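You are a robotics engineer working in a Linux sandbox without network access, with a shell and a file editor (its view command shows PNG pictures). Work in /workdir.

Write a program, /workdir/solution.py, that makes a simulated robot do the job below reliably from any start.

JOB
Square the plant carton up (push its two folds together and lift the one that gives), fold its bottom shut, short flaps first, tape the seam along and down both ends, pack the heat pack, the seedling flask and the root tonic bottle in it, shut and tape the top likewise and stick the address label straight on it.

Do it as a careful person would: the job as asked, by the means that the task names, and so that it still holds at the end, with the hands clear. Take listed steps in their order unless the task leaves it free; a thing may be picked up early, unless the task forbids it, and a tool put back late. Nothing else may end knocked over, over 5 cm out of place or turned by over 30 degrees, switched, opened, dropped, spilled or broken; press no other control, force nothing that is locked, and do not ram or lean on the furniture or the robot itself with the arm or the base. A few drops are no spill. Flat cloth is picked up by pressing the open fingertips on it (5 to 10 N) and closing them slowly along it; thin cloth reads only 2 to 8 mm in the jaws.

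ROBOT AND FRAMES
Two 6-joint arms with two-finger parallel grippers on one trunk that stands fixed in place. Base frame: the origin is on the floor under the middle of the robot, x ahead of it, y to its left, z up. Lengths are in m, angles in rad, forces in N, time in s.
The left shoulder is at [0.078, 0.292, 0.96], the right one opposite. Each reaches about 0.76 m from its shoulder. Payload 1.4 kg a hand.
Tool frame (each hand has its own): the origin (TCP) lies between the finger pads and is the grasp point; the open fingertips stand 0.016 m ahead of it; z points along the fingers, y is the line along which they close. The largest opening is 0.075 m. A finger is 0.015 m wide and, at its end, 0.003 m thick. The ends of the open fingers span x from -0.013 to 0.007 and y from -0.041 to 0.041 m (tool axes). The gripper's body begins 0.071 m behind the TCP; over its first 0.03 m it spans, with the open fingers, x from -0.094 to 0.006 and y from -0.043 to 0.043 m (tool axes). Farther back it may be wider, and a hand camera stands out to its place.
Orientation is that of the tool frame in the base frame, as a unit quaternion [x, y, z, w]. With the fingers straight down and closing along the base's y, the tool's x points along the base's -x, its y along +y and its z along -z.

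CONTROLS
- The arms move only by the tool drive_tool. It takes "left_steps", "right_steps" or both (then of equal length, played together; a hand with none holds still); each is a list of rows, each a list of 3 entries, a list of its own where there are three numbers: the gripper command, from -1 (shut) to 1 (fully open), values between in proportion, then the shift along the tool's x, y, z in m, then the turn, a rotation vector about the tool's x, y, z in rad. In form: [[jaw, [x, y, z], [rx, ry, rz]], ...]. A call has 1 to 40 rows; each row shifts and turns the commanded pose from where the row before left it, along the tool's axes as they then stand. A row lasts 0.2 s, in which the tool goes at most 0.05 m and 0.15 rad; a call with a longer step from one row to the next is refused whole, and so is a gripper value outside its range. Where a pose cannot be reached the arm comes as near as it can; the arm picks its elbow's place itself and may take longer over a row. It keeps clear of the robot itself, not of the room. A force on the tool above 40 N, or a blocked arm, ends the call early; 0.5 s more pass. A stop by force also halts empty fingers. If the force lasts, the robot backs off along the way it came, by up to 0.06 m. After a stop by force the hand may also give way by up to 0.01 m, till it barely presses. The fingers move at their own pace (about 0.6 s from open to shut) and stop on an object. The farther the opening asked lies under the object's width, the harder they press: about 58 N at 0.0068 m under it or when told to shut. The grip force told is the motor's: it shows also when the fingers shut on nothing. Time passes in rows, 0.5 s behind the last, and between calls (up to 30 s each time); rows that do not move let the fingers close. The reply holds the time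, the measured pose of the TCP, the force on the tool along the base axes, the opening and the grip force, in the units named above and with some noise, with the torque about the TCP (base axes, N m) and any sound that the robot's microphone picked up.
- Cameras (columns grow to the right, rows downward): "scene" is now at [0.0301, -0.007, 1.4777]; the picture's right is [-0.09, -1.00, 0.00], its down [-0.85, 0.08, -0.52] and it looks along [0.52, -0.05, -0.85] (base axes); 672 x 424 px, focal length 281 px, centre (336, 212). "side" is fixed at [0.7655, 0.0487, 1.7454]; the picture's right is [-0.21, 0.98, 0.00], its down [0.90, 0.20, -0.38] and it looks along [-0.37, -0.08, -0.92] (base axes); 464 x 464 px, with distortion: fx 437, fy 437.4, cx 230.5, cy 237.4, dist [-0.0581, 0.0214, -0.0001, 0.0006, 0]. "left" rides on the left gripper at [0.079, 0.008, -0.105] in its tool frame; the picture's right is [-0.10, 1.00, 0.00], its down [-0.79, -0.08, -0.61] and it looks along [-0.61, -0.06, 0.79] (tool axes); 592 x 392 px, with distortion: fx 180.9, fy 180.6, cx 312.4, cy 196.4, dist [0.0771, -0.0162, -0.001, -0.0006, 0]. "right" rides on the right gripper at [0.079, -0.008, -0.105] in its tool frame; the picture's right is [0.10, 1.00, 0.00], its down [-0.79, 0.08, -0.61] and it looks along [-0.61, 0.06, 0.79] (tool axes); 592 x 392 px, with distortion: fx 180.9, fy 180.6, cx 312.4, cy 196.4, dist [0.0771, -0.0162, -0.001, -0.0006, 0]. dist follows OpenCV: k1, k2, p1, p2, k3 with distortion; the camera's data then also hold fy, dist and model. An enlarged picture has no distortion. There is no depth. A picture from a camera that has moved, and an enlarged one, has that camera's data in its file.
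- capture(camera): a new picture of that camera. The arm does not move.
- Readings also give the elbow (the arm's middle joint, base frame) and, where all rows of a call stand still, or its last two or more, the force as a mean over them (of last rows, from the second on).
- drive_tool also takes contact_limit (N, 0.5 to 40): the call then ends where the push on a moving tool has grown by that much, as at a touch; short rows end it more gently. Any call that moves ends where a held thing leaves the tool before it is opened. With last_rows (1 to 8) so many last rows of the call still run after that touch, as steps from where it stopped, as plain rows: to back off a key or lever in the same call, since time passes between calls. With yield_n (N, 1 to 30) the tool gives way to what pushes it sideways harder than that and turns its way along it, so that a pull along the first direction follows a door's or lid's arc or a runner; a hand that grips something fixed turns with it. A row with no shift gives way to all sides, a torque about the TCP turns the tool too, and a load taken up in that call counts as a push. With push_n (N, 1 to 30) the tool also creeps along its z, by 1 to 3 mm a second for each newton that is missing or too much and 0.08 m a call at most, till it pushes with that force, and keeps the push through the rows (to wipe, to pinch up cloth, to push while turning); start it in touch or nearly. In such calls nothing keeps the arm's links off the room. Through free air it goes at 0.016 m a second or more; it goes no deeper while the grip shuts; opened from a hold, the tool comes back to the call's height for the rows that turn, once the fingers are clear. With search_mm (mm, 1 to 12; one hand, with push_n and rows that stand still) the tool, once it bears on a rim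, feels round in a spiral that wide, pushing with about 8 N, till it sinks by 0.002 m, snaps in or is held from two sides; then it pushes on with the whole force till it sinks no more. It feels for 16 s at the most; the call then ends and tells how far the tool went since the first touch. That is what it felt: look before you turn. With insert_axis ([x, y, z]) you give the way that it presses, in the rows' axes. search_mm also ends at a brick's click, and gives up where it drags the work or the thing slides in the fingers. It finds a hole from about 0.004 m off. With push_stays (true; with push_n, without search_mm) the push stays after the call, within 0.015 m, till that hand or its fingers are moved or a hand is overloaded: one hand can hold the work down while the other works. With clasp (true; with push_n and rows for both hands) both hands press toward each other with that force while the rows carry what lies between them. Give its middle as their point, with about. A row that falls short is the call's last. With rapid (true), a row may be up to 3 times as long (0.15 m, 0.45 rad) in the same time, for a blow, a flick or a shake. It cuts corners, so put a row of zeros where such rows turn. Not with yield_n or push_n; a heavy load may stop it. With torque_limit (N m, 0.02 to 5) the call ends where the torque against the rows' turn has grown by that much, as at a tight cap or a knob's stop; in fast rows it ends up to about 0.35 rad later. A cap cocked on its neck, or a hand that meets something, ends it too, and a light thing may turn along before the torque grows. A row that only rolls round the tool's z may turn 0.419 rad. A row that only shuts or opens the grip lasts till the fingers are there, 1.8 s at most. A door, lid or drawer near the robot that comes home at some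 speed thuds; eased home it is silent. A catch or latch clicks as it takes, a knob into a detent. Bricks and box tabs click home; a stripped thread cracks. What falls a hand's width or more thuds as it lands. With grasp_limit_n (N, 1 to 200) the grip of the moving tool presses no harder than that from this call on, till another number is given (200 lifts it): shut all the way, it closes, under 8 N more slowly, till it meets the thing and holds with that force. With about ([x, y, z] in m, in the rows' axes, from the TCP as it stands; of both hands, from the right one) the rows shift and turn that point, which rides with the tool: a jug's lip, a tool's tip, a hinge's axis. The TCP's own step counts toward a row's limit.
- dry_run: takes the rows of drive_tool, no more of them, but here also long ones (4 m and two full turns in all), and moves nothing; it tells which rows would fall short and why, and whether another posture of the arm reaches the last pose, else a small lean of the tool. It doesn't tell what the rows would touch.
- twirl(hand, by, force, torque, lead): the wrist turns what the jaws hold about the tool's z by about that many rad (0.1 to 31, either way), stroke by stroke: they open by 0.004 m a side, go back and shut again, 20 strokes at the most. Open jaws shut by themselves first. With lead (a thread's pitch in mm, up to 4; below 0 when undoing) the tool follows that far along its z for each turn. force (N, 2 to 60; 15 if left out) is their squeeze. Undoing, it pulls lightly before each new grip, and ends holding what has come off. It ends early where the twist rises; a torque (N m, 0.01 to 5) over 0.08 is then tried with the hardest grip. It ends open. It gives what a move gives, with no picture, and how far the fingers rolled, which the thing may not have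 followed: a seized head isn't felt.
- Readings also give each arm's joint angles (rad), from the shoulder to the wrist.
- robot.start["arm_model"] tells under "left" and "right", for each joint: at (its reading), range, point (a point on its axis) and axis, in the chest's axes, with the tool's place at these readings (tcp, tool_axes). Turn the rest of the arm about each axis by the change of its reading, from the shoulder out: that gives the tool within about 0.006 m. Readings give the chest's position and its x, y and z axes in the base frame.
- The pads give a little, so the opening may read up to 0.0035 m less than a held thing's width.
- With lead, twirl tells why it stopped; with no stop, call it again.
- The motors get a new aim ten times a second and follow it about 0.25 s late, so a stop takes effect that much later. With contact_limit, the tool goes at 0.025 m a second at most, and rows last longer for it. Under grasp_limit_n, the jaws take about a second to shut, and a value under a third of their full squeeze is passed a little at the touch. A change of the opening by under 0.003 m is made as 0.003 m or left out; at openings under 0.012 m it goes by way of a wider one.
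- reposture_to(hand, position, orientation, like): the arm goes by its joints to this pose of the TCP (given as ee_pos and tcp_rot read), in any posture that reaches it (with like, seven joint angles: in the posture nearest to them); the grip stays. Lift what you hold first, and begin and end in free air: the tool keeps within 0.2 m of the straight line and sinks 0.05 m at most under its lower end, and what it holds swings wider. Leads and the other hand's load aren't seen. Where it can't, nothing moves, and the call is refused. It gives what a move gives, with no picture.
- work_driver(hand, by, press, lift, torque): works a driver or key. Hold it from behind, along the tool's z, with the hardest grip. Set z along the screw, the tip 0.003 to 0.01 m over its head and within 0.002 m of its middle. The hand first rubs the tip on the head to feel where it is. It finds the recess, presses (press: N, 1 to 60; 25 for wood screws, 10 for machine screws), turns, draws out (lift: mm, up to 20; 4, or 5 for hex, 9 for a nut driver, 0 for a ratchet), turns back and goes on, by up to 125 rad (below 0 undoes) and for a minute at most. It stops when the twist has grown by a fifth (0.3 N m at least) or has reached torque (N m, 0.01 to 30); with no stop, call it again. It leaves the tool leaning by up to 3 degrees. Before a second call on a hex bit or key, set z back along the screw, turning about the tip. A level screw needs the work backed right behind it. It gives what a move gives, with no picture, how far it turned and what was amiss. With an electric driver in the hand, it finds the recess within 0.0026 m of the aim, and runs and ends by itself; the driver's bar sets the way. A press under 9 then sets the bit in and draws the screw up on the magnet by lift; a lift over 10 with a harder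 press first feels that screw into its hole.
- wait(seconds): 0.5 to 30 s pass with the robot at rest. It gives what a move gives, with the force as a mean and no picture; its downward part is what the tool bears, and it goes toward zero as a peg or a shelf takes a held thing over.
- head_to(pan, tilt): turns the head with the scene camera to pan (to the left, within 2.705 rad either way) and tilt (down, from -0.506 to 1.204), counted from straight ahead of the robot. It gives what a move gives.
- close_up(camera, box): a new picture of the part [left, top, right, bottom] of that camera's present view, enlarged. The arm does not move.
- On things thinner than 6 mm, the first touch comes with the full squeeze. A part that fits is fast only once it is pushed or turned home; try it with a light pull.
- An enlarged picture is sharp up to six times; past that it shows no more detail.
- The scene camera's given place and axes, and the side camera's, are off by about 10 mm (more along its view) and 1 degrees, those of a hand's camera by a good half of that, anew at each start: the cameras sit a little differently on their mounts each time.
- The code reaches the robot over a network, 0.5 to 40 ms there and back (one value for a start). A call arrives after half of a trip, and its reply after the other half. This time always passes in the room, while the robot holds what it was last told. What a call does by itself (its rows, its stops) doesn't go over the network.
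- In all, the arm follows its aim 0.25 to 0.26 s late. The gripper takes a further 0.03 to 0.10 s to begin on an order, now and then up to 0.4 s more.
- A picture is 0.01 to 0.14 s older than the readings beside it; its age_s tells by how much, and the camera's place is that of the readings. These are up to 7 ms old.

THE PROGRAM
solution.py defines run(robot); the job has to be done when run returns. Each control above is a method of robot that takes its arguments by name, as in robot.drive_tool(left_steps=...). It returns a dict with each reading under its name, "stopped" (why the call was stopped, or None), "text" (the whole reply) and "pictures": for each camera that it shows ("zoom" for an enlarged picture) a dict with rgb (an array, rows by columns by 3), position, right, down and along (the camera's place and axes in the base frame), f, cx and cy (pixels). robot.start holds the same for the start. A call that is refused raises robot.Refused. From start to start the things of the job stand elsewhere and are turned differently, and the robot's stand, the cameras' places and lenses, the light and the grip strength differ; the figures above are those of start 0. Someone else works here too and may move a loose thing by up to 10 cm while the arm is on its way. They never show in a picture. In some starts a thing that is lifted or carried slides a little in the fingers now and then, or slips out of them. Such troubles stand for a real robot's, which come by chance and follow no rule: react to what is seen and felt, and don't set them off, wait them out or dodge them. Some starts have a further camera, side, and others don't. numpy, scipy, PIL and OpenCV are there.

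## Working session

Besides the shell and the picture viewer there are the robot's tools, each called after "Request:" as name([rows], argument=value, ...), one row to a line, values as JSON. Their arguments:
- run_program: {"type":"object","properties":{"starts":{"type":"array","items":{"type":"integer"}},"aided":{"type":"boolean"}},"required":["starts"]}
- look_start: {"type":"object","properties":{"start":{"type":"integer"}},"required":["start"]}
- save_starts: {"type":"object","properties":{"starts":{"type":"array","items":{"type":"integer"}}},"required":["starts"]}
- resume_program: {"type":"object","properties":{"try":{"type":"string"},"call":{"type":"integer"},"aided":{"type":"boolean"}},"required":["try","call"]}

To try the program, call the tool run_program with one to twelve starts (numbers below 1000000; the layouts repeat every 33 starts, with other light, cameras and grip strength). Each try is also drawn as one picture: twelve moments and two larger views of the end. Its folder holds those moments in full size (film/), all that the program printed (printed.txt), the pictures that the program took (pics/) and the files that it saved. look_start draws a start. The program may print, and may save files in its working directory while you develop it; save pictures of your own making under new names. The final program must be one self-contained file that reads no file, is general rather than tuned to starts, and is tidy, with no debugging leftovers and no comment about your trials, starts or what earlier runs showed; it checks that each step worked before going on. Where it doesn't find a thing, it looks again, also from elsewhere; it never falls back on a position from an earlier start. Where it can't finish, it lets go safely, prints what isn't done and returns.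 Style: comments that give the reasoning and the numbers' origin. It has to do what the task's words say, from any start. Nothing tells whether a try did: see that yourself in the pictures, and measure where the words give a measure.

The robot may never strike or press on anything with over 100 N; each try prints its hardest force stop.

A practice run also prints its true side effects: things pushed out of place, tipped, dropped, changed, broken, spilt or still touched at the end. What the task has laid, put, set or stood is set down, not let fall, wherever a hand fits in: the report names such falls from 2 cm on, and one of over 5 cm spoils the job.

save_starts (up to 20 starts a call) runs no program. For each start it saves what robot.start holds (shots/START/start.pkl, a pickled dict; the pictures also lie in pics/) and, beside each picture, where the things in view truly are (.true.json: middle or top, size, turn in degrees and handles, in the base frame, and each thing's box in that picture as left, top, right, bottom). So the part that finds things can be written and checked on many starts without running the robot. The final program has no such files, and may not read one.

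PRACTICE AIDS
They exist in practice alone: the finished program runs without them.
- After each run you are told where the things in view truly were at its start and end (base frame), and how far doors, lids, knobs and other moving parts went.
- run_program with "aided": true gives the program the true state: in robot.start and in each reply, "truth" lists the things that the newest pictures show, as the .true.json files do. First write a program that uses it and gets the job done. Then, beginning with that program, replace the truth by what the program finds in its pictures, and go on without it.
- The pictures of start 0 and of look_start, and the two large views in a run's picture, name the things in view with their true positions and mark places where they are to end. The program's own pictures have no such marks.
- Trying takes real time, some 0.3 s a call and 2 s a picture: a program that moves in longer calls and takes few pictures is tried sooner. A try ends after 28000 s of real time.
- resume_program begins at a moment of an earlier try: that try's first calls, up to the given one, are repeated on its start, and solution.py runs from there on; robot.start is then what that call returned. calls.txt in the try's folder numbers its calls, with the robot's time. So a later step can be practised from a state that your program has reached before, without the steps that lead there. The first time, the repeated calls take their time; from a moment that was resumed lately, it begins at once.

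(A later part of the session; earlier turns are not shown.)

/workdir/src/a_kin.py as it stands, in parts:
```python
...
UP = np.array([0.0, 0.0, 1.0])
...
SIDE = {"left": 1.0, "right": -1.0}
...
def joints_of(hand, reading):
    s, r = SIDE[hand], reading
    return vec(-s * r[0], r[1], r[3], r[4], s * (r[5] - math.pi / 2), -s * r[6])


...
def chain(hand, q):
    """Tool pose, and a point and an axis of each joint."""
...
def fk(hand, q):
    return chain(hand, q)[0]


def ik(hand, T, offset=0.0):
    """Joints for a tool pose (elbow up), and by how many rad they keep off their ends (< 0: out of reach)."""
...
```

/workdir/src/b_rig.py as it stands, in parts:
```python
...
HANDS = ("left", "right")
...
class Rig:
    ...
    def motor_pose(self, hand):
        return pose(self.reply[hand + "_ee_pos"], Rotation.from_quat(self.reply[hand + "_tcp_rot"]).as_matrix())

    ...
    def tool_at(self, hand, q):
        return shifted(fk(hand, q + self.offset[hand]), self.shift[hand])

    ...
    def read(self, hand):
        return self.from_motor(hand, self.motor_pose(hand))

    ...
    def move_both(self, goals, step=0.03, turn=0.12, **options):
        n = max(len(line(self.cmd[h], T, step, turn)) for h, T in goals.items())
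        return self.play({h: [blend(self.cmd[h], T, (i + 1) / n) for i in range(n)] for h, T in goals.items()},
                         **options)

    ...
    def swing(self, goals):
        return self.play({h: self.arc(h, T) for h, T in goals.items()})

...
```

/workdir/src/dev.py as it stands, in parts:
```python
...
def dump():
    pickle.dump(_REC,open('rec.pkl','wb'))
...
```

Request:
resume_program(try="runs/009_start17", call=54, aided=true)

```text
start 17: the program ran to its end; ended at 107 s after 30 calls; force stops 0; side effects: mo carton left bottom is still touched; mo carton front bottom is still touched; picture: runs/015_start17/film.png
truly, at the start (base frame, m): plant carton middle [0.467, 0.049, 0.742], turned -86.0 degrees; heat pack middle [0.593, 0.217, 0.751], turned 60.0 degrees; plant carton inside top [0.418, 0.046, 0.818], turned -86.0 degrees; seedling flask middle [0.442, 0.234, 0.779], turned 173.0 degrees; root tonic bottle middle [0.711, 0.214, 0.781], turned 143.0 degrees; address label middle [0.585, -0.263, 0.815], turned -128.0 degrees; plant carton back bottom flap middle [0.383, -0.106, 0.751], turned to 0.0 degrees (shut 90.0, open 0.0); plant carton front bottom flap middle [0.374, 0.044, 0.742], turned to 0.0 degrees (shut 90.0, open 0.0); plant carton left bottom flap middle [0.375, 0.079, 0.748], turned to 0.0 degrees (shut 90.0, open 0.0); plant carton back wall middle [0.477, -0.1, 0.751], turned to 178.0 degrees (shut 90.0, open 0.0); plant carton left wall middle [0.465, 0.085, 0.748], turned to 2.0 degrees (shut 90.0, open 0.0); plant carton back top flap middle [0.57, -0.094, 0.751], turned to 0.0 degrees (shut 90.0, open 0.0); plant carton front top flap middle [0.561, 0.055, 0.742], turned to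 0.0 degrees (shut 90.0, open 0.0); plant carton left top flap middle [0.555, 0.09, 0.748], turned to 0.0 degrees (shut 90.0, open 0.0); green tape gun middle [0.517, 0.37, 0.769], turned 1.0 degrees
truly, at the end (base frame, m): heat pack middle [0.593, 0.222, 0.751], turned 59.0 degrees; plant carton inside top [0.42, 0.049, 0.819], turned -85.0 degrees; seedling flask middle [0.442, 0.234, 0.779], turned 173.0 degrees; root tonic bottle middle [0.711, 0.214, 0.781], turned 143.0 degrees; address label middle [0.585, -0.263, 0.815], turned -128.0 degrees; plant carton front bottom flap middle [0.376, 0.045, 0.742], turned to -0.2 degrees (shut 90.0, open 0.0); plant carton left bottom flap middle [0.377, 0.081, 0.75], turned to -0.4 degrees (shut 90.0, open 0.0); plant carton left wall middle [0.467, 0.088, 0.749], turned to 2.6 degrees (shut 90.0, open 0.0); plant carton right bottom flap middle [0.396, -0.139, 0.745], turned to -0.3 degrees (shut 90.0, open 0.0); plant carton back bottom flap middle [0.389, -0.104, 0.752], turned to 0.8 degrees (shut 90.0, open 0.0); plant carton back wall middle [0.482, -0.096, 0.753], turned to 177.4 degrees (shut 90.0, open 0.0); plant carton back top flap middle [0.576, -0.088, 0.752], turned to 0.0 degrees (shut 90.0, open 0.0); label feeder middle [0.605, -0.279, 0.777], turned -128.0 degrees; plant carton left top flap middle [0.556, 0.096, 0.749], turned to 0.0 degrees (shut 90.0, open 0.0); plant carton front top flap middle [0.563, 0.061, 0.742], turned to 0.1 degrees (shut 90.0, open 0.0); green tape gun middle [0.517, 0.37, 0.769], turned 1.0 degrees
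truly, parts that move: plant carton back bottom flap turns from 90 (shut) to 0 (open) degrees: 0 at the start, 0 to 1.2 on the way, 0.8 at the end; plant carton front bottom flap turns from 90 (shut) to 0 (open) degrees: 0 at the start, -0.2 to 0.1 on the way, -0.2 at the end; plant carton left bottom flap turns from 90 (shut) to 0 (open) degrees: 0 at the start, -0.4 to 0.4 on the way, -0.4 at the end; plant carton back wall turns from 90 (shut) to 0 (open) degrees: 178 at the start, 177.2 to 178 on the way, 177.4 at the end; plant carton left wall turns from 90 (shut) to 0 (open) degrees: 2 at the start, 2 to 2.8 on the way, 2.6 at the end; plant carton back top flap turns from 90 (shut) to 0 (open) degrees: 0 at the start, 0 to 0 on the way, 0 at the end; plant carton front top flap turns from 90 (shut) to 0 (open) degrees: 0 at the start, 0 to 0.1 on the way, 0.1 at the end; plant carton left top flap turns from 90 (shut) to 0 (open) degrees: 0 at the start, 0 to 0 on the way, 0 at the end
```

```bash
cd /workdir && R=$(./last) && cat $R/log.txt; ./mont 2 800 $R/z*.png $R/s_*.png
```

```text
m0.71  z17 | m1.13  z-1
    tips [-0.1201  0.035   0.0188] [-0.2848 -0.5316  0.2495]
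[59] try l p [0.345 0.041 0.768] m-c [ 7. -7. 16.] a2.5 F [-1.1  1.3  8.1] op 0.0748
    tips [-0.1209  0.039   0.0028] [-0.2848 -0.5316  0.2495]
CKPT slot 60
[65] down l p [0.345 0.041 0.768] m-c [ 7. -7. 16.] a2.5 F [-1.9  1.1  8.1] op 0.0748
[65] down r p [ 0.444 -0.187  0.767] m-c [ 3. -1.  9.] a0.5 F [ 0.2 -0.9  6. ] op 0.0748
    tips [-0.1208  0.0391  0.0028] [-0.0438 -0.192  -0.0001]
[66] touch l p [0.345 0.041 0.768] m-c [ 7. -6. 16.] a2.5 F [-2.   1.3  7.9] op 0.0748
[66] touch r p [ 0.443 -0.177  0.767] m-c [  2. -14.  -4.] a2.7 F [ 0.1 -3.6  1. ] op 0.0751
    tips [-0.1207  0.0395  0.0029] [-0.0442 -0.1826  0.0008]
[67] arc6 l p [0.346 0.042 0.769] m-c [ 8. -6. 16.] a2.9 F [-1.   1.1  6.2] op 0.0748
[67] arc6 r p [ 0.445 -0.177  0.775] m-c [ -0. -16. -17.] a3.2 F [ 1.  -2.5 -4.2] op 0.0751
    tips [-0.1196  0.0405  0.0035] [-0.0423 -0.1823  0.0083]
   T  None None None {'front bottom flap': 0.1, 'left bottom flap': 0.3, 'right bottom flap': -0.7, 'back wall': 177.2, 'back bottom flap': 1.2, 'left wall': 2.8, 'back top flap': 0.0, 'left top flap': 0.0, 'front top flap': 0.0}
[70] arc12 l p [0.347 0.044 0.768] m-c [ 9. -4. 15.] a2.9 F [-0.8  0.9  6.2] op 0.0748
[70] arc12 r p [ 0.444 -0.164  0.801] m-c [-2. -5. -9.] a1.5 F [ 0.9 -0.2 -3. ] op 0.0751
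    tips [-0.1185  0.0419  0.0026] [-0.0412 -0.1681  0.0332]
   T  None None None {'front bottom flap': -0.2, 'left bottom flap': -0.4, 'right bottom flap': -0.3, 'back bottom flap': 0.8, 'back wall': 177.3, 'left wall': 2.7, 'back top flap': 0.0, 'left top flap': 0.0, 'front top flap': 0.1}
[73] arc20 l p [0.347 0.044 0.768] m-c [ 9. -4. 15.] a2.9 F [-1.3  1.7  7.1] op 0.0748
[73] arc20 r p [ 0.443 -0.158  0.82 ] m-c [ -3.  -6. -10.] a1.3 F [-3.  -2.3 -3.1] op 0.0751
    tips [-0.1185  0.0418  0.0026] [-0.0423 -0.1626  0.0521]
   T  None None None {'front bottom flap': -0.2, 'left bottom flap': -0.4, 'right bottom flap': -0.3, 'back bottom flap': 0.8, 'back wall': 177.4, 'left wall': 2.6, 'back top flap': 0.0, 'left top flap': 0.0, 'front top flap': 0.1}
[76] arc30 l p [0.347 0.044 0.768] m-c [ 9. -4. 15.] a2.9 F [-1.3  1.8  6.2] op 0.0748
[76] arc30 r p [ 0.442 -0.145  0.844] m-c [ -2.  -4. -10.] a1.2 F [-0.3 -0.3 -2.5] op 0.0751
    tips [-0.1184  0.0418  0.0026] [-0.042  -0.1494  0.0764]
   T  None None None {'front bottom flap': -0.2, 'left bottom flap': -0.4, 'right bottom flap': -0.3, 'back bottom flap': 0.8, 'back wall': 177.4, 'left wall': 2.6, 'back top flap': 0.0, 'left top flap': 0.0, 'front top flap': 0.1}
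CKPT sq 78
   T  None None None {'front bottom flap': -0.2, 'left bottom flap': -0.4, 'left wall': 2.6, 'right bottom flap': -0.3, 'back bottom flap': 0.8, 'back wall': 177.4, 'back top flap': 0.0, 'left top flap': 0.0, 'front top flap': 0.1}
   T  None None None {'front bottom flap': -0.2, 'left bottom flap': -0.4, 'left wall': 2.6, 'right bottom flap': -0.3, 'back bottom flap': 0.8, 'back wall': 177.4, 'back top flap': 0.0, 'left top flap': 0.0, 'front top flap': 0.1}
```

View /tmp/a.png

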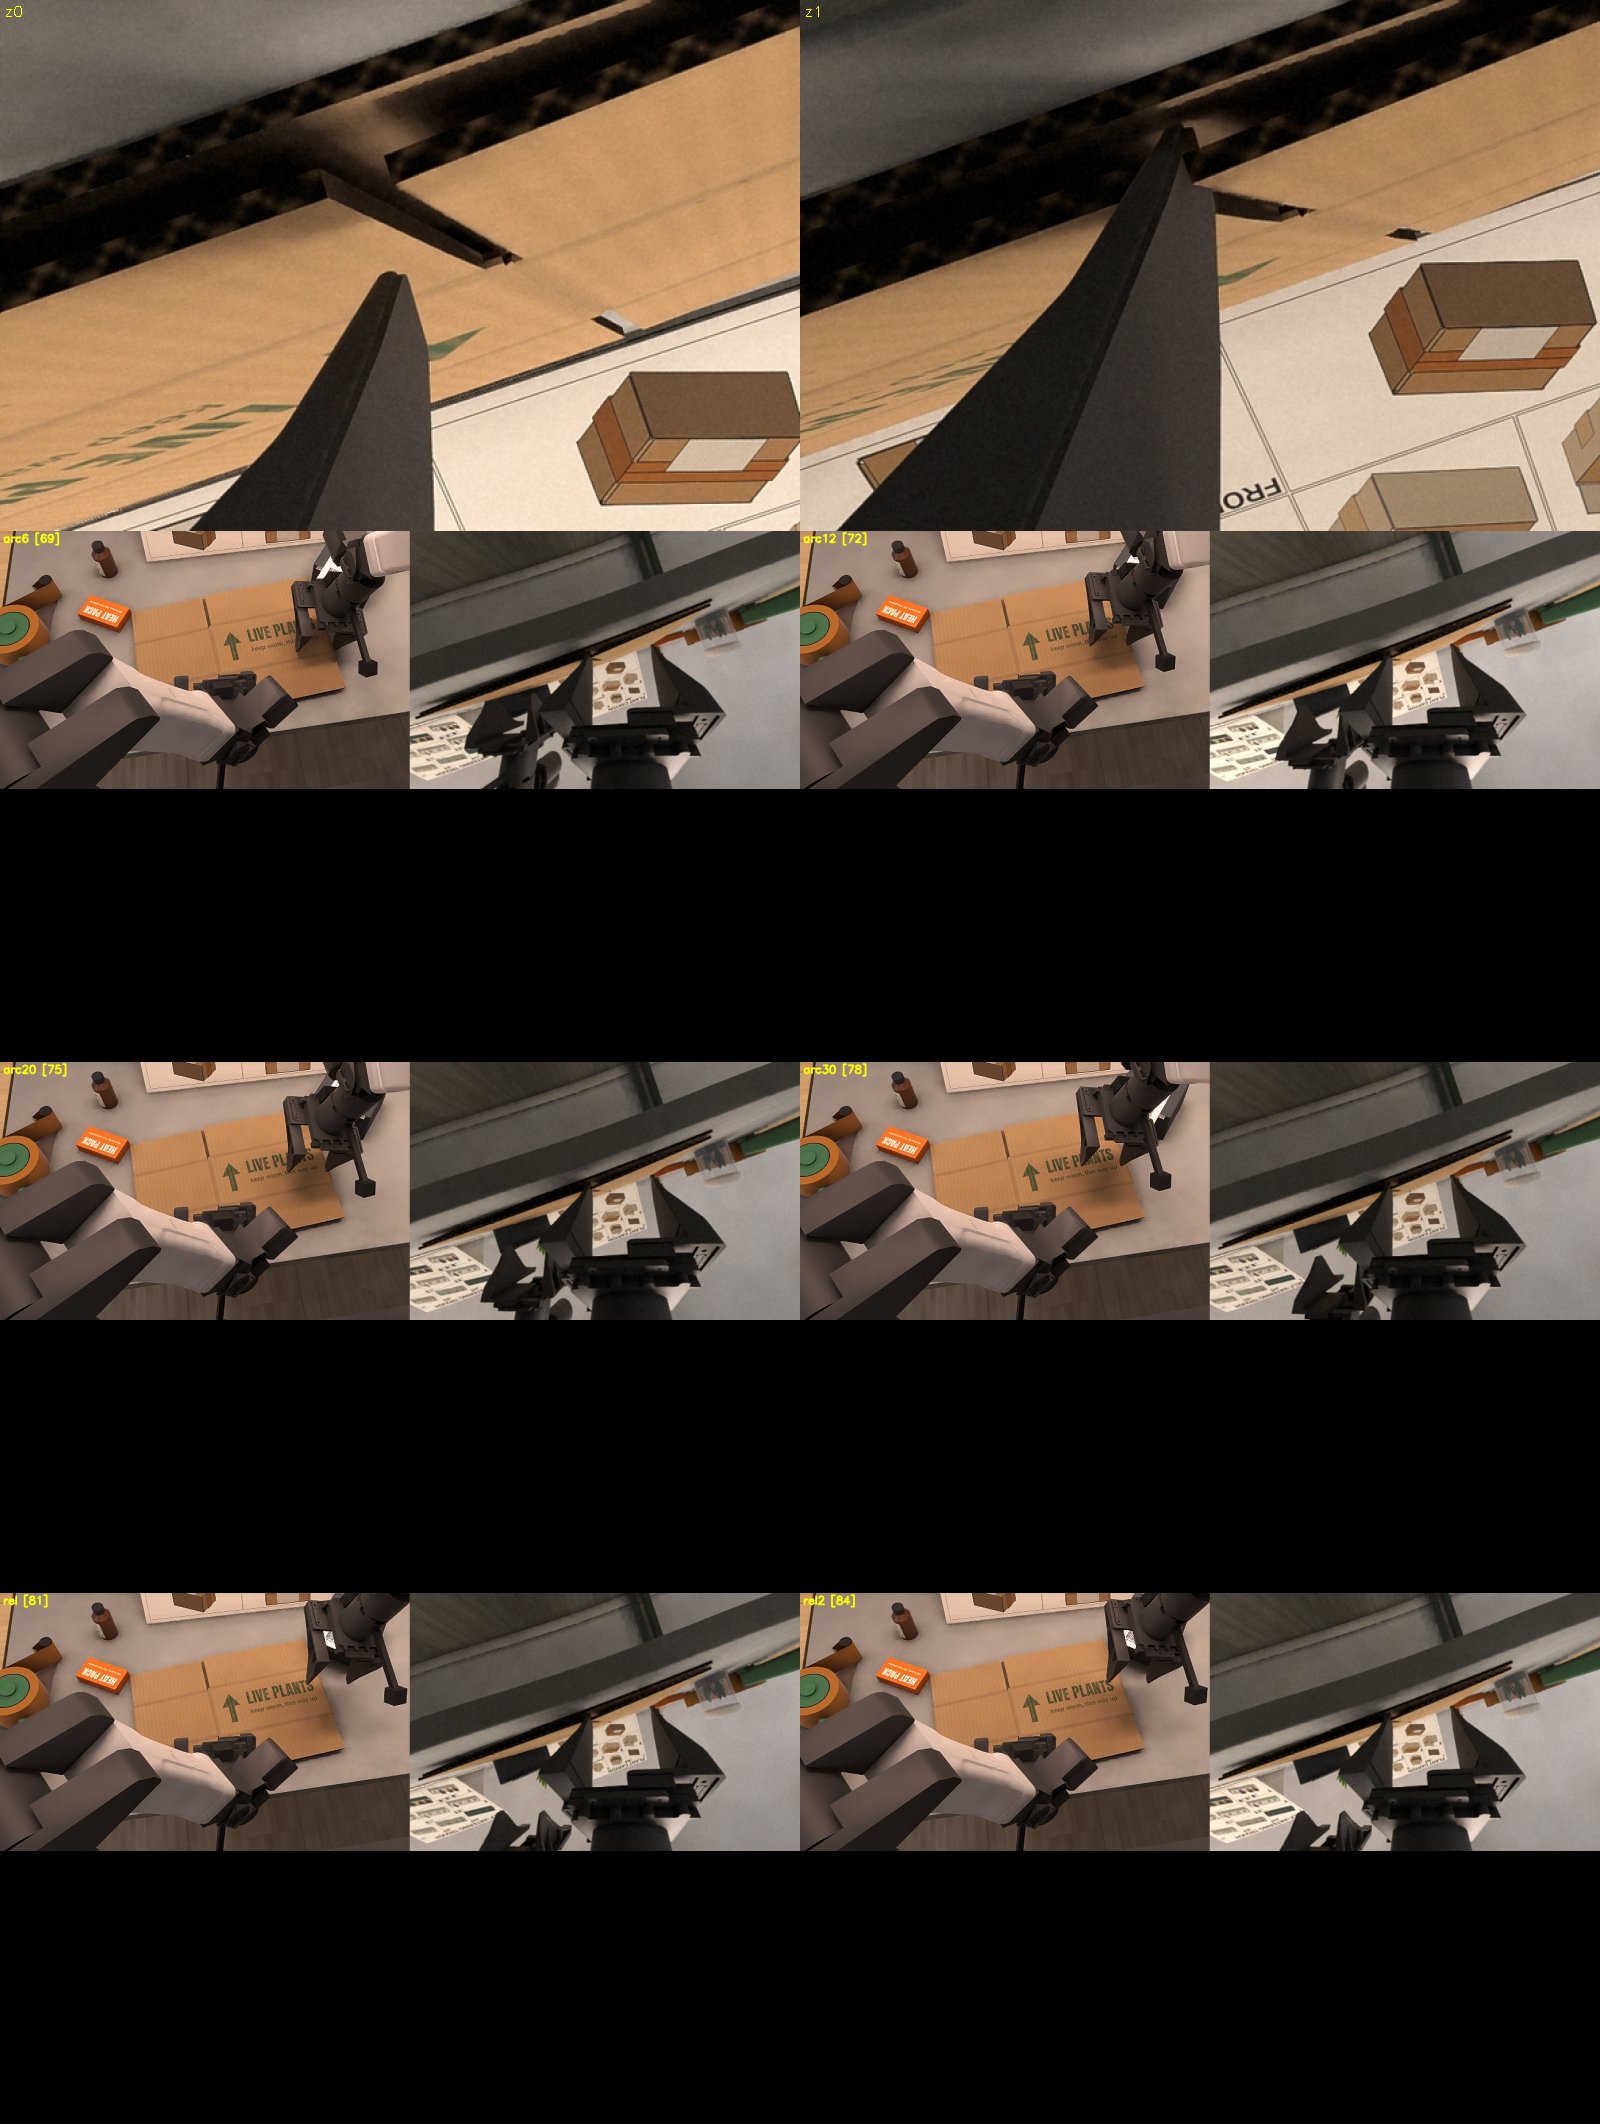

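```bash
cd /workdir && cat > mont <<'E'
#!/usr/bin/env python3
import sys,cv2,os,numpy as np
n,W=int(sys.argv[1]),int(sys.argv[2]);ims=[]
for f in sys.argv[3:]:
    im=cv2.imread(f);im=cv2.resize(im,(W,im.shape[0]*W//im.shape[1]),interpolation=cv2.INTER_AREA)
    if not os.path.basename(f).startswith('s_'): cv2.putText(im,os.path.basename(f)[:-4],(3,14),0,0.5,(0,255,255),1)
    ims.append(im)
rows=[]
for i in range(0,len(ims),n):
    r=ims[i:i+n];H=max(a.shape[0] for a in r);row=np.zeros((H,W*min(n,len(ims)),3),np.uint8)
    for k,a in enumerate(r): row[:a.shape[0],k*W:(k+1)*W]=a
    rows.append(row)
cv2.imwrite('/tmp/a.png',np.vstack(rows))
E
cat > exp/e11.py <<'E'
def main(w):
    rig,eyes=w.rig,w.eyes
    rng=np.random.default_rng(1);out=[]
    for k in range(14):
        q0={}
        for h in HANDS:
            while True:
                q=rng.uniform((-0.5,-0.3,0.8,-1,-1,-1.5),(0.5,1.2,2.4,1.2,1,1.5));T=fk(h,q)
                if T[2,3]>0.95 and T[0,3]>0.3 and SIDE[h]*T[1,3]>0.15 and T[0,3]<0.62: break
            q0[h]=q
        rig.swing({h:rig.tool_at(h,q0[h]) for h in HANDS})
        for j in range(8):
            if j: 
                for h in HANDS: q0[h]=q0[h]+rng.choice((-1,1),6)*(0.06 if j<6 else 0.005)
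                rig.move_both({h:rig.tool_at(h,q0[h]) for h in HANDS},step=0.01 if k%2 else 0.03)
            for h in HANDS: out.append((k,j,h,q0[h].copy(),joints_of(h,rig.reply[h+'_joint angles']),ik(h,rig.motor_pose(h))[0]))
    pickle.dump(out,open('fr.pkl','wb'))
E
./mk exp/e11.py
```

```text
(no output)
```

Request:
run_program(starts=[17,20], aided=true)

```text
start 17: the program ran to its end; ended at 186 s after 112 calls; force stops 0; side effects: none; picture: runs/016_start17/film.png
truly, at the start (base frame, m): plant carton middle [0.467, 0.049, 0.742], turned -86.0 degrees; heat pack middle [0.593, 0.217, 0.751], turned 60.0 degrees; plant carton inside top [0.418, 0.046, 0.818], turned -86.0 degrees; seedling flask middle [0.442, 0.234, 0.779], turned 173.0 degrees; root tonic bottle middle [0.711, 0.214, 0.781], turned 143.0 degrees; address label middle [0.585, -0.263, 0.815], turned -128.0 degrees; plant carton back bottom flap middle [0.383, -0.106, 0.751], turned to 0.0 degrees (shut 90.0, open 0.0); plant carton front bottom flap middle [0.374, 0.044, 0.742], turned to 0.0 degrees (shut 90.0, open 0.0); plant carton left bottom flap middle [0.375, 0.079, 0.748], turned to 0.0 degrees (shut 90.0, open 0.0); plant carton back wall middle [0.477, -0.1, 0.751], turned to 178.0 degrees (shut 90.0, open 0.0); plant carton left wall middle [0.465, 0.085, 0.748], turned to 2.0 degrees (shut 90.0, open 0.0); plant carton back top flap middle [0.57, -0.094, 0.751], turned to 0.0 degrees (shut 90.0, open 0.0); plant carton front top flap middle [0.561, 0.055, 0.742], turned to 0.0 degrees (shut 90.0, open 0.0); plant carton left top flap middle [0.555, 0.09, 0.748], turned to 0.0 degrees (shut 90.0, open 0.0); green tape gun middle [0.517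, 0.37, 0.769], turned 1.0 degrees
truly, at the end (base frame, m): plant carton middle [0.467, 0.049, 0.742], turned -86.0 degrees; heat pack middle [0.593, 0.217, 0.751], turned 60.0 degrees; plant carton inside top [0.418, 0.046, 0.818], turned -86.0 degrees; seedling flask middle [0.442, 0.234, 0.779], turned 173.0 degrees; root tonic bottle middle [0.711, 0.214, 0.781], turned 143.0 degrees; address label middle [0.585, -0.263, 0.815], turned -128.0 degrees
truly, parts that move: plant carton back bottom flap turns from 90 (shut) to 0 (open) degrees: 0 at the start, 0 to 0 on the way, 0 at the end; plant carton front bottom flap turns from 90 (shut) to 0 (open) degrees: 0 at the start, 0 to 0 on the way, 0 at the end; plant carton left bottom flap turns from 90 (shut) to 0 (open) degrees: 0 at the start, 0 to 0 on the way, 0 at the end; plant carton back wall turns from 90 (shut) to 0 (open) degrees: 178 at the start, 178 to 178 on the way, 178 at the end; plant carton left wall turns from 90 (shut) to 0 (open) degrees: 2 at the start, 2 to 2 on the way, 2 at the end; plant carton back top flap turns from 90 (shut) to 0 (open) degrees: 0 at the start, 0 to 0 on the way, 0 at the end; plant carton front top flap turns from 90 (shut) to 0 (open) degrees: 0 at the start, 0 to 0 on the way, 0 at the end; plant carton left top flap turns from 90 (shut) to 0 (open) degrees: 0 at the start, 0 to 0 on the way, 0 at the end

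start 20: the program ran to its end; ended at 185 s after 112 calls; force stops 0; side effects: none; picture: runs/016_start20/film.png
truly, at the start (base frame, m): plant carton middle [0.391, 0.063, 0.742], turned -90.0 degrees; heat pack middle [0.524, 0.239, 0.751], turned 78.0 degrees; plant carton inside top [0.342, 0.063, 0.818], turned -90.0 degrees; seedling flask middle [0.342, 0.248, 0.779], turned -91.0 degrees; root tonic bottle middle [0.406, 0.241, 0.781], turned -82.0 degrees; address label middle [0.468, -0.282, 0.815], turned -112.0 degrees; plant carton back bottom flap middle [0.297, -0.087, 0.751], turned to 0.0 degrees (shut 90.0, open 0.0); plant carton front bottom flap middle [0.297, 0.063, 0.742], turned to 0.0 degrees (shut 90.0, open 0.0); plant carton back wall middle [0.391, -0.087, 0.751], turned to 178.0 degrees (shut 90.0, open 0.0); plant carton left bottom flap middle [0.301, 0.098, 0.748], turned to 0.0 degrees (shut 90.0, open 0.0); plant carton left wall middle [0.391, 0.098, 0.748], turned to 2.0 degrees (shut 90.0, open 0.0); green tape gun middle [0.475, 0.378, 0.769], turned 1.0 degrees; plant carton back top flap middle [0.485, -0.087, 0.751], turned to 0.0 degrees (shut 90.0, open 0.0); plant carton left top flap middle [0.481, 0.098, 0.748], turned to 0.0 degrees (shut 90.0, open 0.0); plant carton front top flap middle [0.485, 0.063, 0.742], turned to 0.0 degrees (shut 90.0, open 0.0); label feeder middle [0.492, -0.292, 0.777], turned -112.0 degrees
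truly, at the end (base frame, m): plant carton middle [0.391, 0.063, 0.742], turned -90.0 degrees; heat pack middle [0.524, 0.239, 0.751], turned 78.0 degrees; plant carton inside top [0.342, 0.063, 0.818], turned -90.0 degrees; seedling flask middle [0.342, 0.248, 0.779], turned -91.0 degrees; root tonic bottle middle [0.406, 0.241, 0.781], turned -82.0 degrees; address label middle [0.468, -0.282, 0.815], turned -112.0 degrees
truly, parts that move: plant carton back bottom flap turns from 90 (shut) to 0 (open) degrees: 0 at the start, 0 to 0 on the way, 0 at the end; plant carton front bottom flap turns from 90 (shut) to 0 (open) degrees: 0 at the start, 0 to 0 on the way, 0 at the end; plant carton back wall turns from 90 (shut) to 0 (open) degrees: 178 at the start, 178 to 178 on the way, 178 at the end; plant carton left bottom flap turns from 90 (shut) to 0 (open) degrees: 0 at the start, 0 to 0 on the way, 0 at the end; plant carton left wall turns from 90 (shut) to 0 (open) degrees: 2 at the start, 2 to 2 on the way, 2 at the end; plant carton back top flap turns from 90 (shut) to 0 (open) degrees: 0 at the start, 0 to 0 on the way, 0 at the end; plant carton left top flap turns from 90 (shut) to 0 (open) degrees: 0 at the start, 0 to 0 on the way, 0 at the end; plant carton front top flap turns from 90 (shut) to 0 (open) degrees: 0 at the start, 0 to 0 on the way, 0 at the end
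```

```bash
cd /workdir && cat runs/016*/log.txt; python3 - <<'E'
exec(open('/workdir/tools.py').read())
for R in sorted(glob.glob('runs/016*')):
  out=pickle.load(open(R+'/fr.pkl','rb'))
  for h in HANDS:
    o=[a for a in out if a[2]==h]
    S=[];D=[];Q=[];small=[]
    for a,b in zip(o,o[1:]):
        if 0<b[1]<6: S.append(np.sign(b[3]-a[3]));D.append(b[5]-b[3]);Q.append(b[3])
        if b[1]>=6: small.append((np.sign(b[3]-a[3]),b[5]-a[5],np.sign(a[3]-a[5])))
    S,D,Q=map(np.array,(S,D,Q))
    print(R,h)
    for i in range(6):
        lev=[]
        for q in Q:
            T,P,A=chain(h,q);lev.append(A[i]@np.cross(T[:3,3]-0.1*T[:3,2]-P[i],-UP))
        lev=np.array(lev)
        X=np.column_stack([np.ones(len(S)),S[:,i],lev,S[:,i]*abs(lev)]) if i else np.column_stack([np.ones(len(S)),S[:,i]])
        c=np.linalg.lstsq(X,D[:,i],rcond=None)[0];c2=np.linalg.lstsq(X[:,:2],D[:,i],rcond=None)[0]
        print(' ',i,(c2*1000).round(1),'res %.1f'%(1000*np.std(D[:,i]-X[:,:2]@c2)),'|',(c*1000).round(1),'res %.1f'%(1000*np.std(D[:,i]-X@c)),'small same %.1f rev %.1f'%tuple(1000*np.mean([s[0][i]*s[1][i] for s in small if (s[0][i]==s[2][i])==k]) for k in (True,False)))
E
```

```text
runs/016_start17 left
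  0 [-0.1 -4.6] res 2.5 | [-0.1 -4.6] res 2.5 small same 4.3 rev 1.7
  1 [  1.7 -12.2] res 4.6 | [  1.2   0.2   2.5 -30.9] res 4.1 small same 4.9 rev 0.4
  2 [ 3.3 -9.9] res 5.7 | [  7.   -9.  -11.2  -2.7] res 5.7 small same 6.0 rev -0.3
  3 [-2.3 -8.5] res 6.7 | [ -5.8  -3.   33.  -52.3] res 6.5 small same 3.5 rev -0.6
  4 [  1.  -10.1] res 3.5 | [  1.1  -8.8 -12.7 -61. ] res 3.4 small same 5.3 rev -0.5
  5 [ 0.8 -8.8] res 3.8 | [ 0.8 -9.5 -7.8 29.2] res 3.8 small same 5.0 rev 0.1
runs/016_start17 right
  0 [-1.7 -4.1] res 2.4 | [-1.7 -4.1] res 2.4 small same 4.3 rev 1.9
  1 [  1.2 -10.7] res 3.4 | [ -2.7  -0.4  11.8 -29.1] res 3.0 small same 4.4 rev 0.0
  2 [ 1.6 -8.8] res 6.0 | [-13.1  -1.6  43.2 -21.8] res 5.5 small same 5.1 rev -0.8
  3 [ -0.4 -11.3] res 5.4 | [  2.6  -8.6 -27.1 -24.8] res 5.1 small same 5.8 rev -1.0
  4 [  0.8 -10.3] res 3.5 | [  0.9  -9.9 -18.5 -32.6] res 3.4 small same 3.9 rev 0.6
  5 [-2.5 -7.8] res 2.5 | [-2.5 -8.3  0.8 28. ] res 2.5 small same 3.4 rev -0.3
runs/016_start20 left
  0 [-1.1 -3.8] res 2.0 | [-1.1 -3.8] res 2.0 small same 4.5 rev 1.1
  1 [  0.9 -13. ] res 5.5 | [ -3.8   5.4  13.7 -46.6] res 4.5 small same 3.9 rev -0.0
  2 [ 2.4 -8.5] res 5.8 | [ 15.5   0.4 -39.1 -26.3] res 5.5 small same 4.9 rev -0.1
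  3 [ -0.8 -10.9] res 6.5 | [ -5.7  -7.3  46.6 -33.9] res 6.3 small same 5.1 rev -1.9
  4 [ 0.4 -9.7] res 3.1 | [  0.5  -8.4 -13.8 -56.4] res 3.0 small same 3.6 rev -0.2
  5 [ 0.9 -7.5] res 3.6 | [ 1.  -8.1  7.5 30.5] res 3.6 small same 4.9 rev -0.7
runs/016_start20 right
  0 [ 0.2 -3.5] res 2.5 | [ 0.2 -3.5] res 2.5 small same 4.1 rev 2.5
  1 [  2.3 -12.1] res 3.9 | [  7.7   3.3 -13.2 -42. ] res 3.5 small same 4.6 rev -1.1
  2 [-2.  -9.3] res 6.5 | [-29.9   6.3  82.1 -47.1] res 4.7 small same 5.6 rev 1.9
  3 [  0.6 -12.5] res 5.5 | [  5.9 -10.7 -48.5 -15.8] res 5.0 small same 7.0 rev -2.2
  4 [  0.4 -10.4] res 3.7 | [  0.5  -9.8  -7.2 -35. ] res 3.6 small same 3.3 rev 0.1
  5 [-1.5 -7.9] res 2.7 | [-1.3 -8.5 30.2 33.8] res 2.6 small same 3.7 rev 0.6
```

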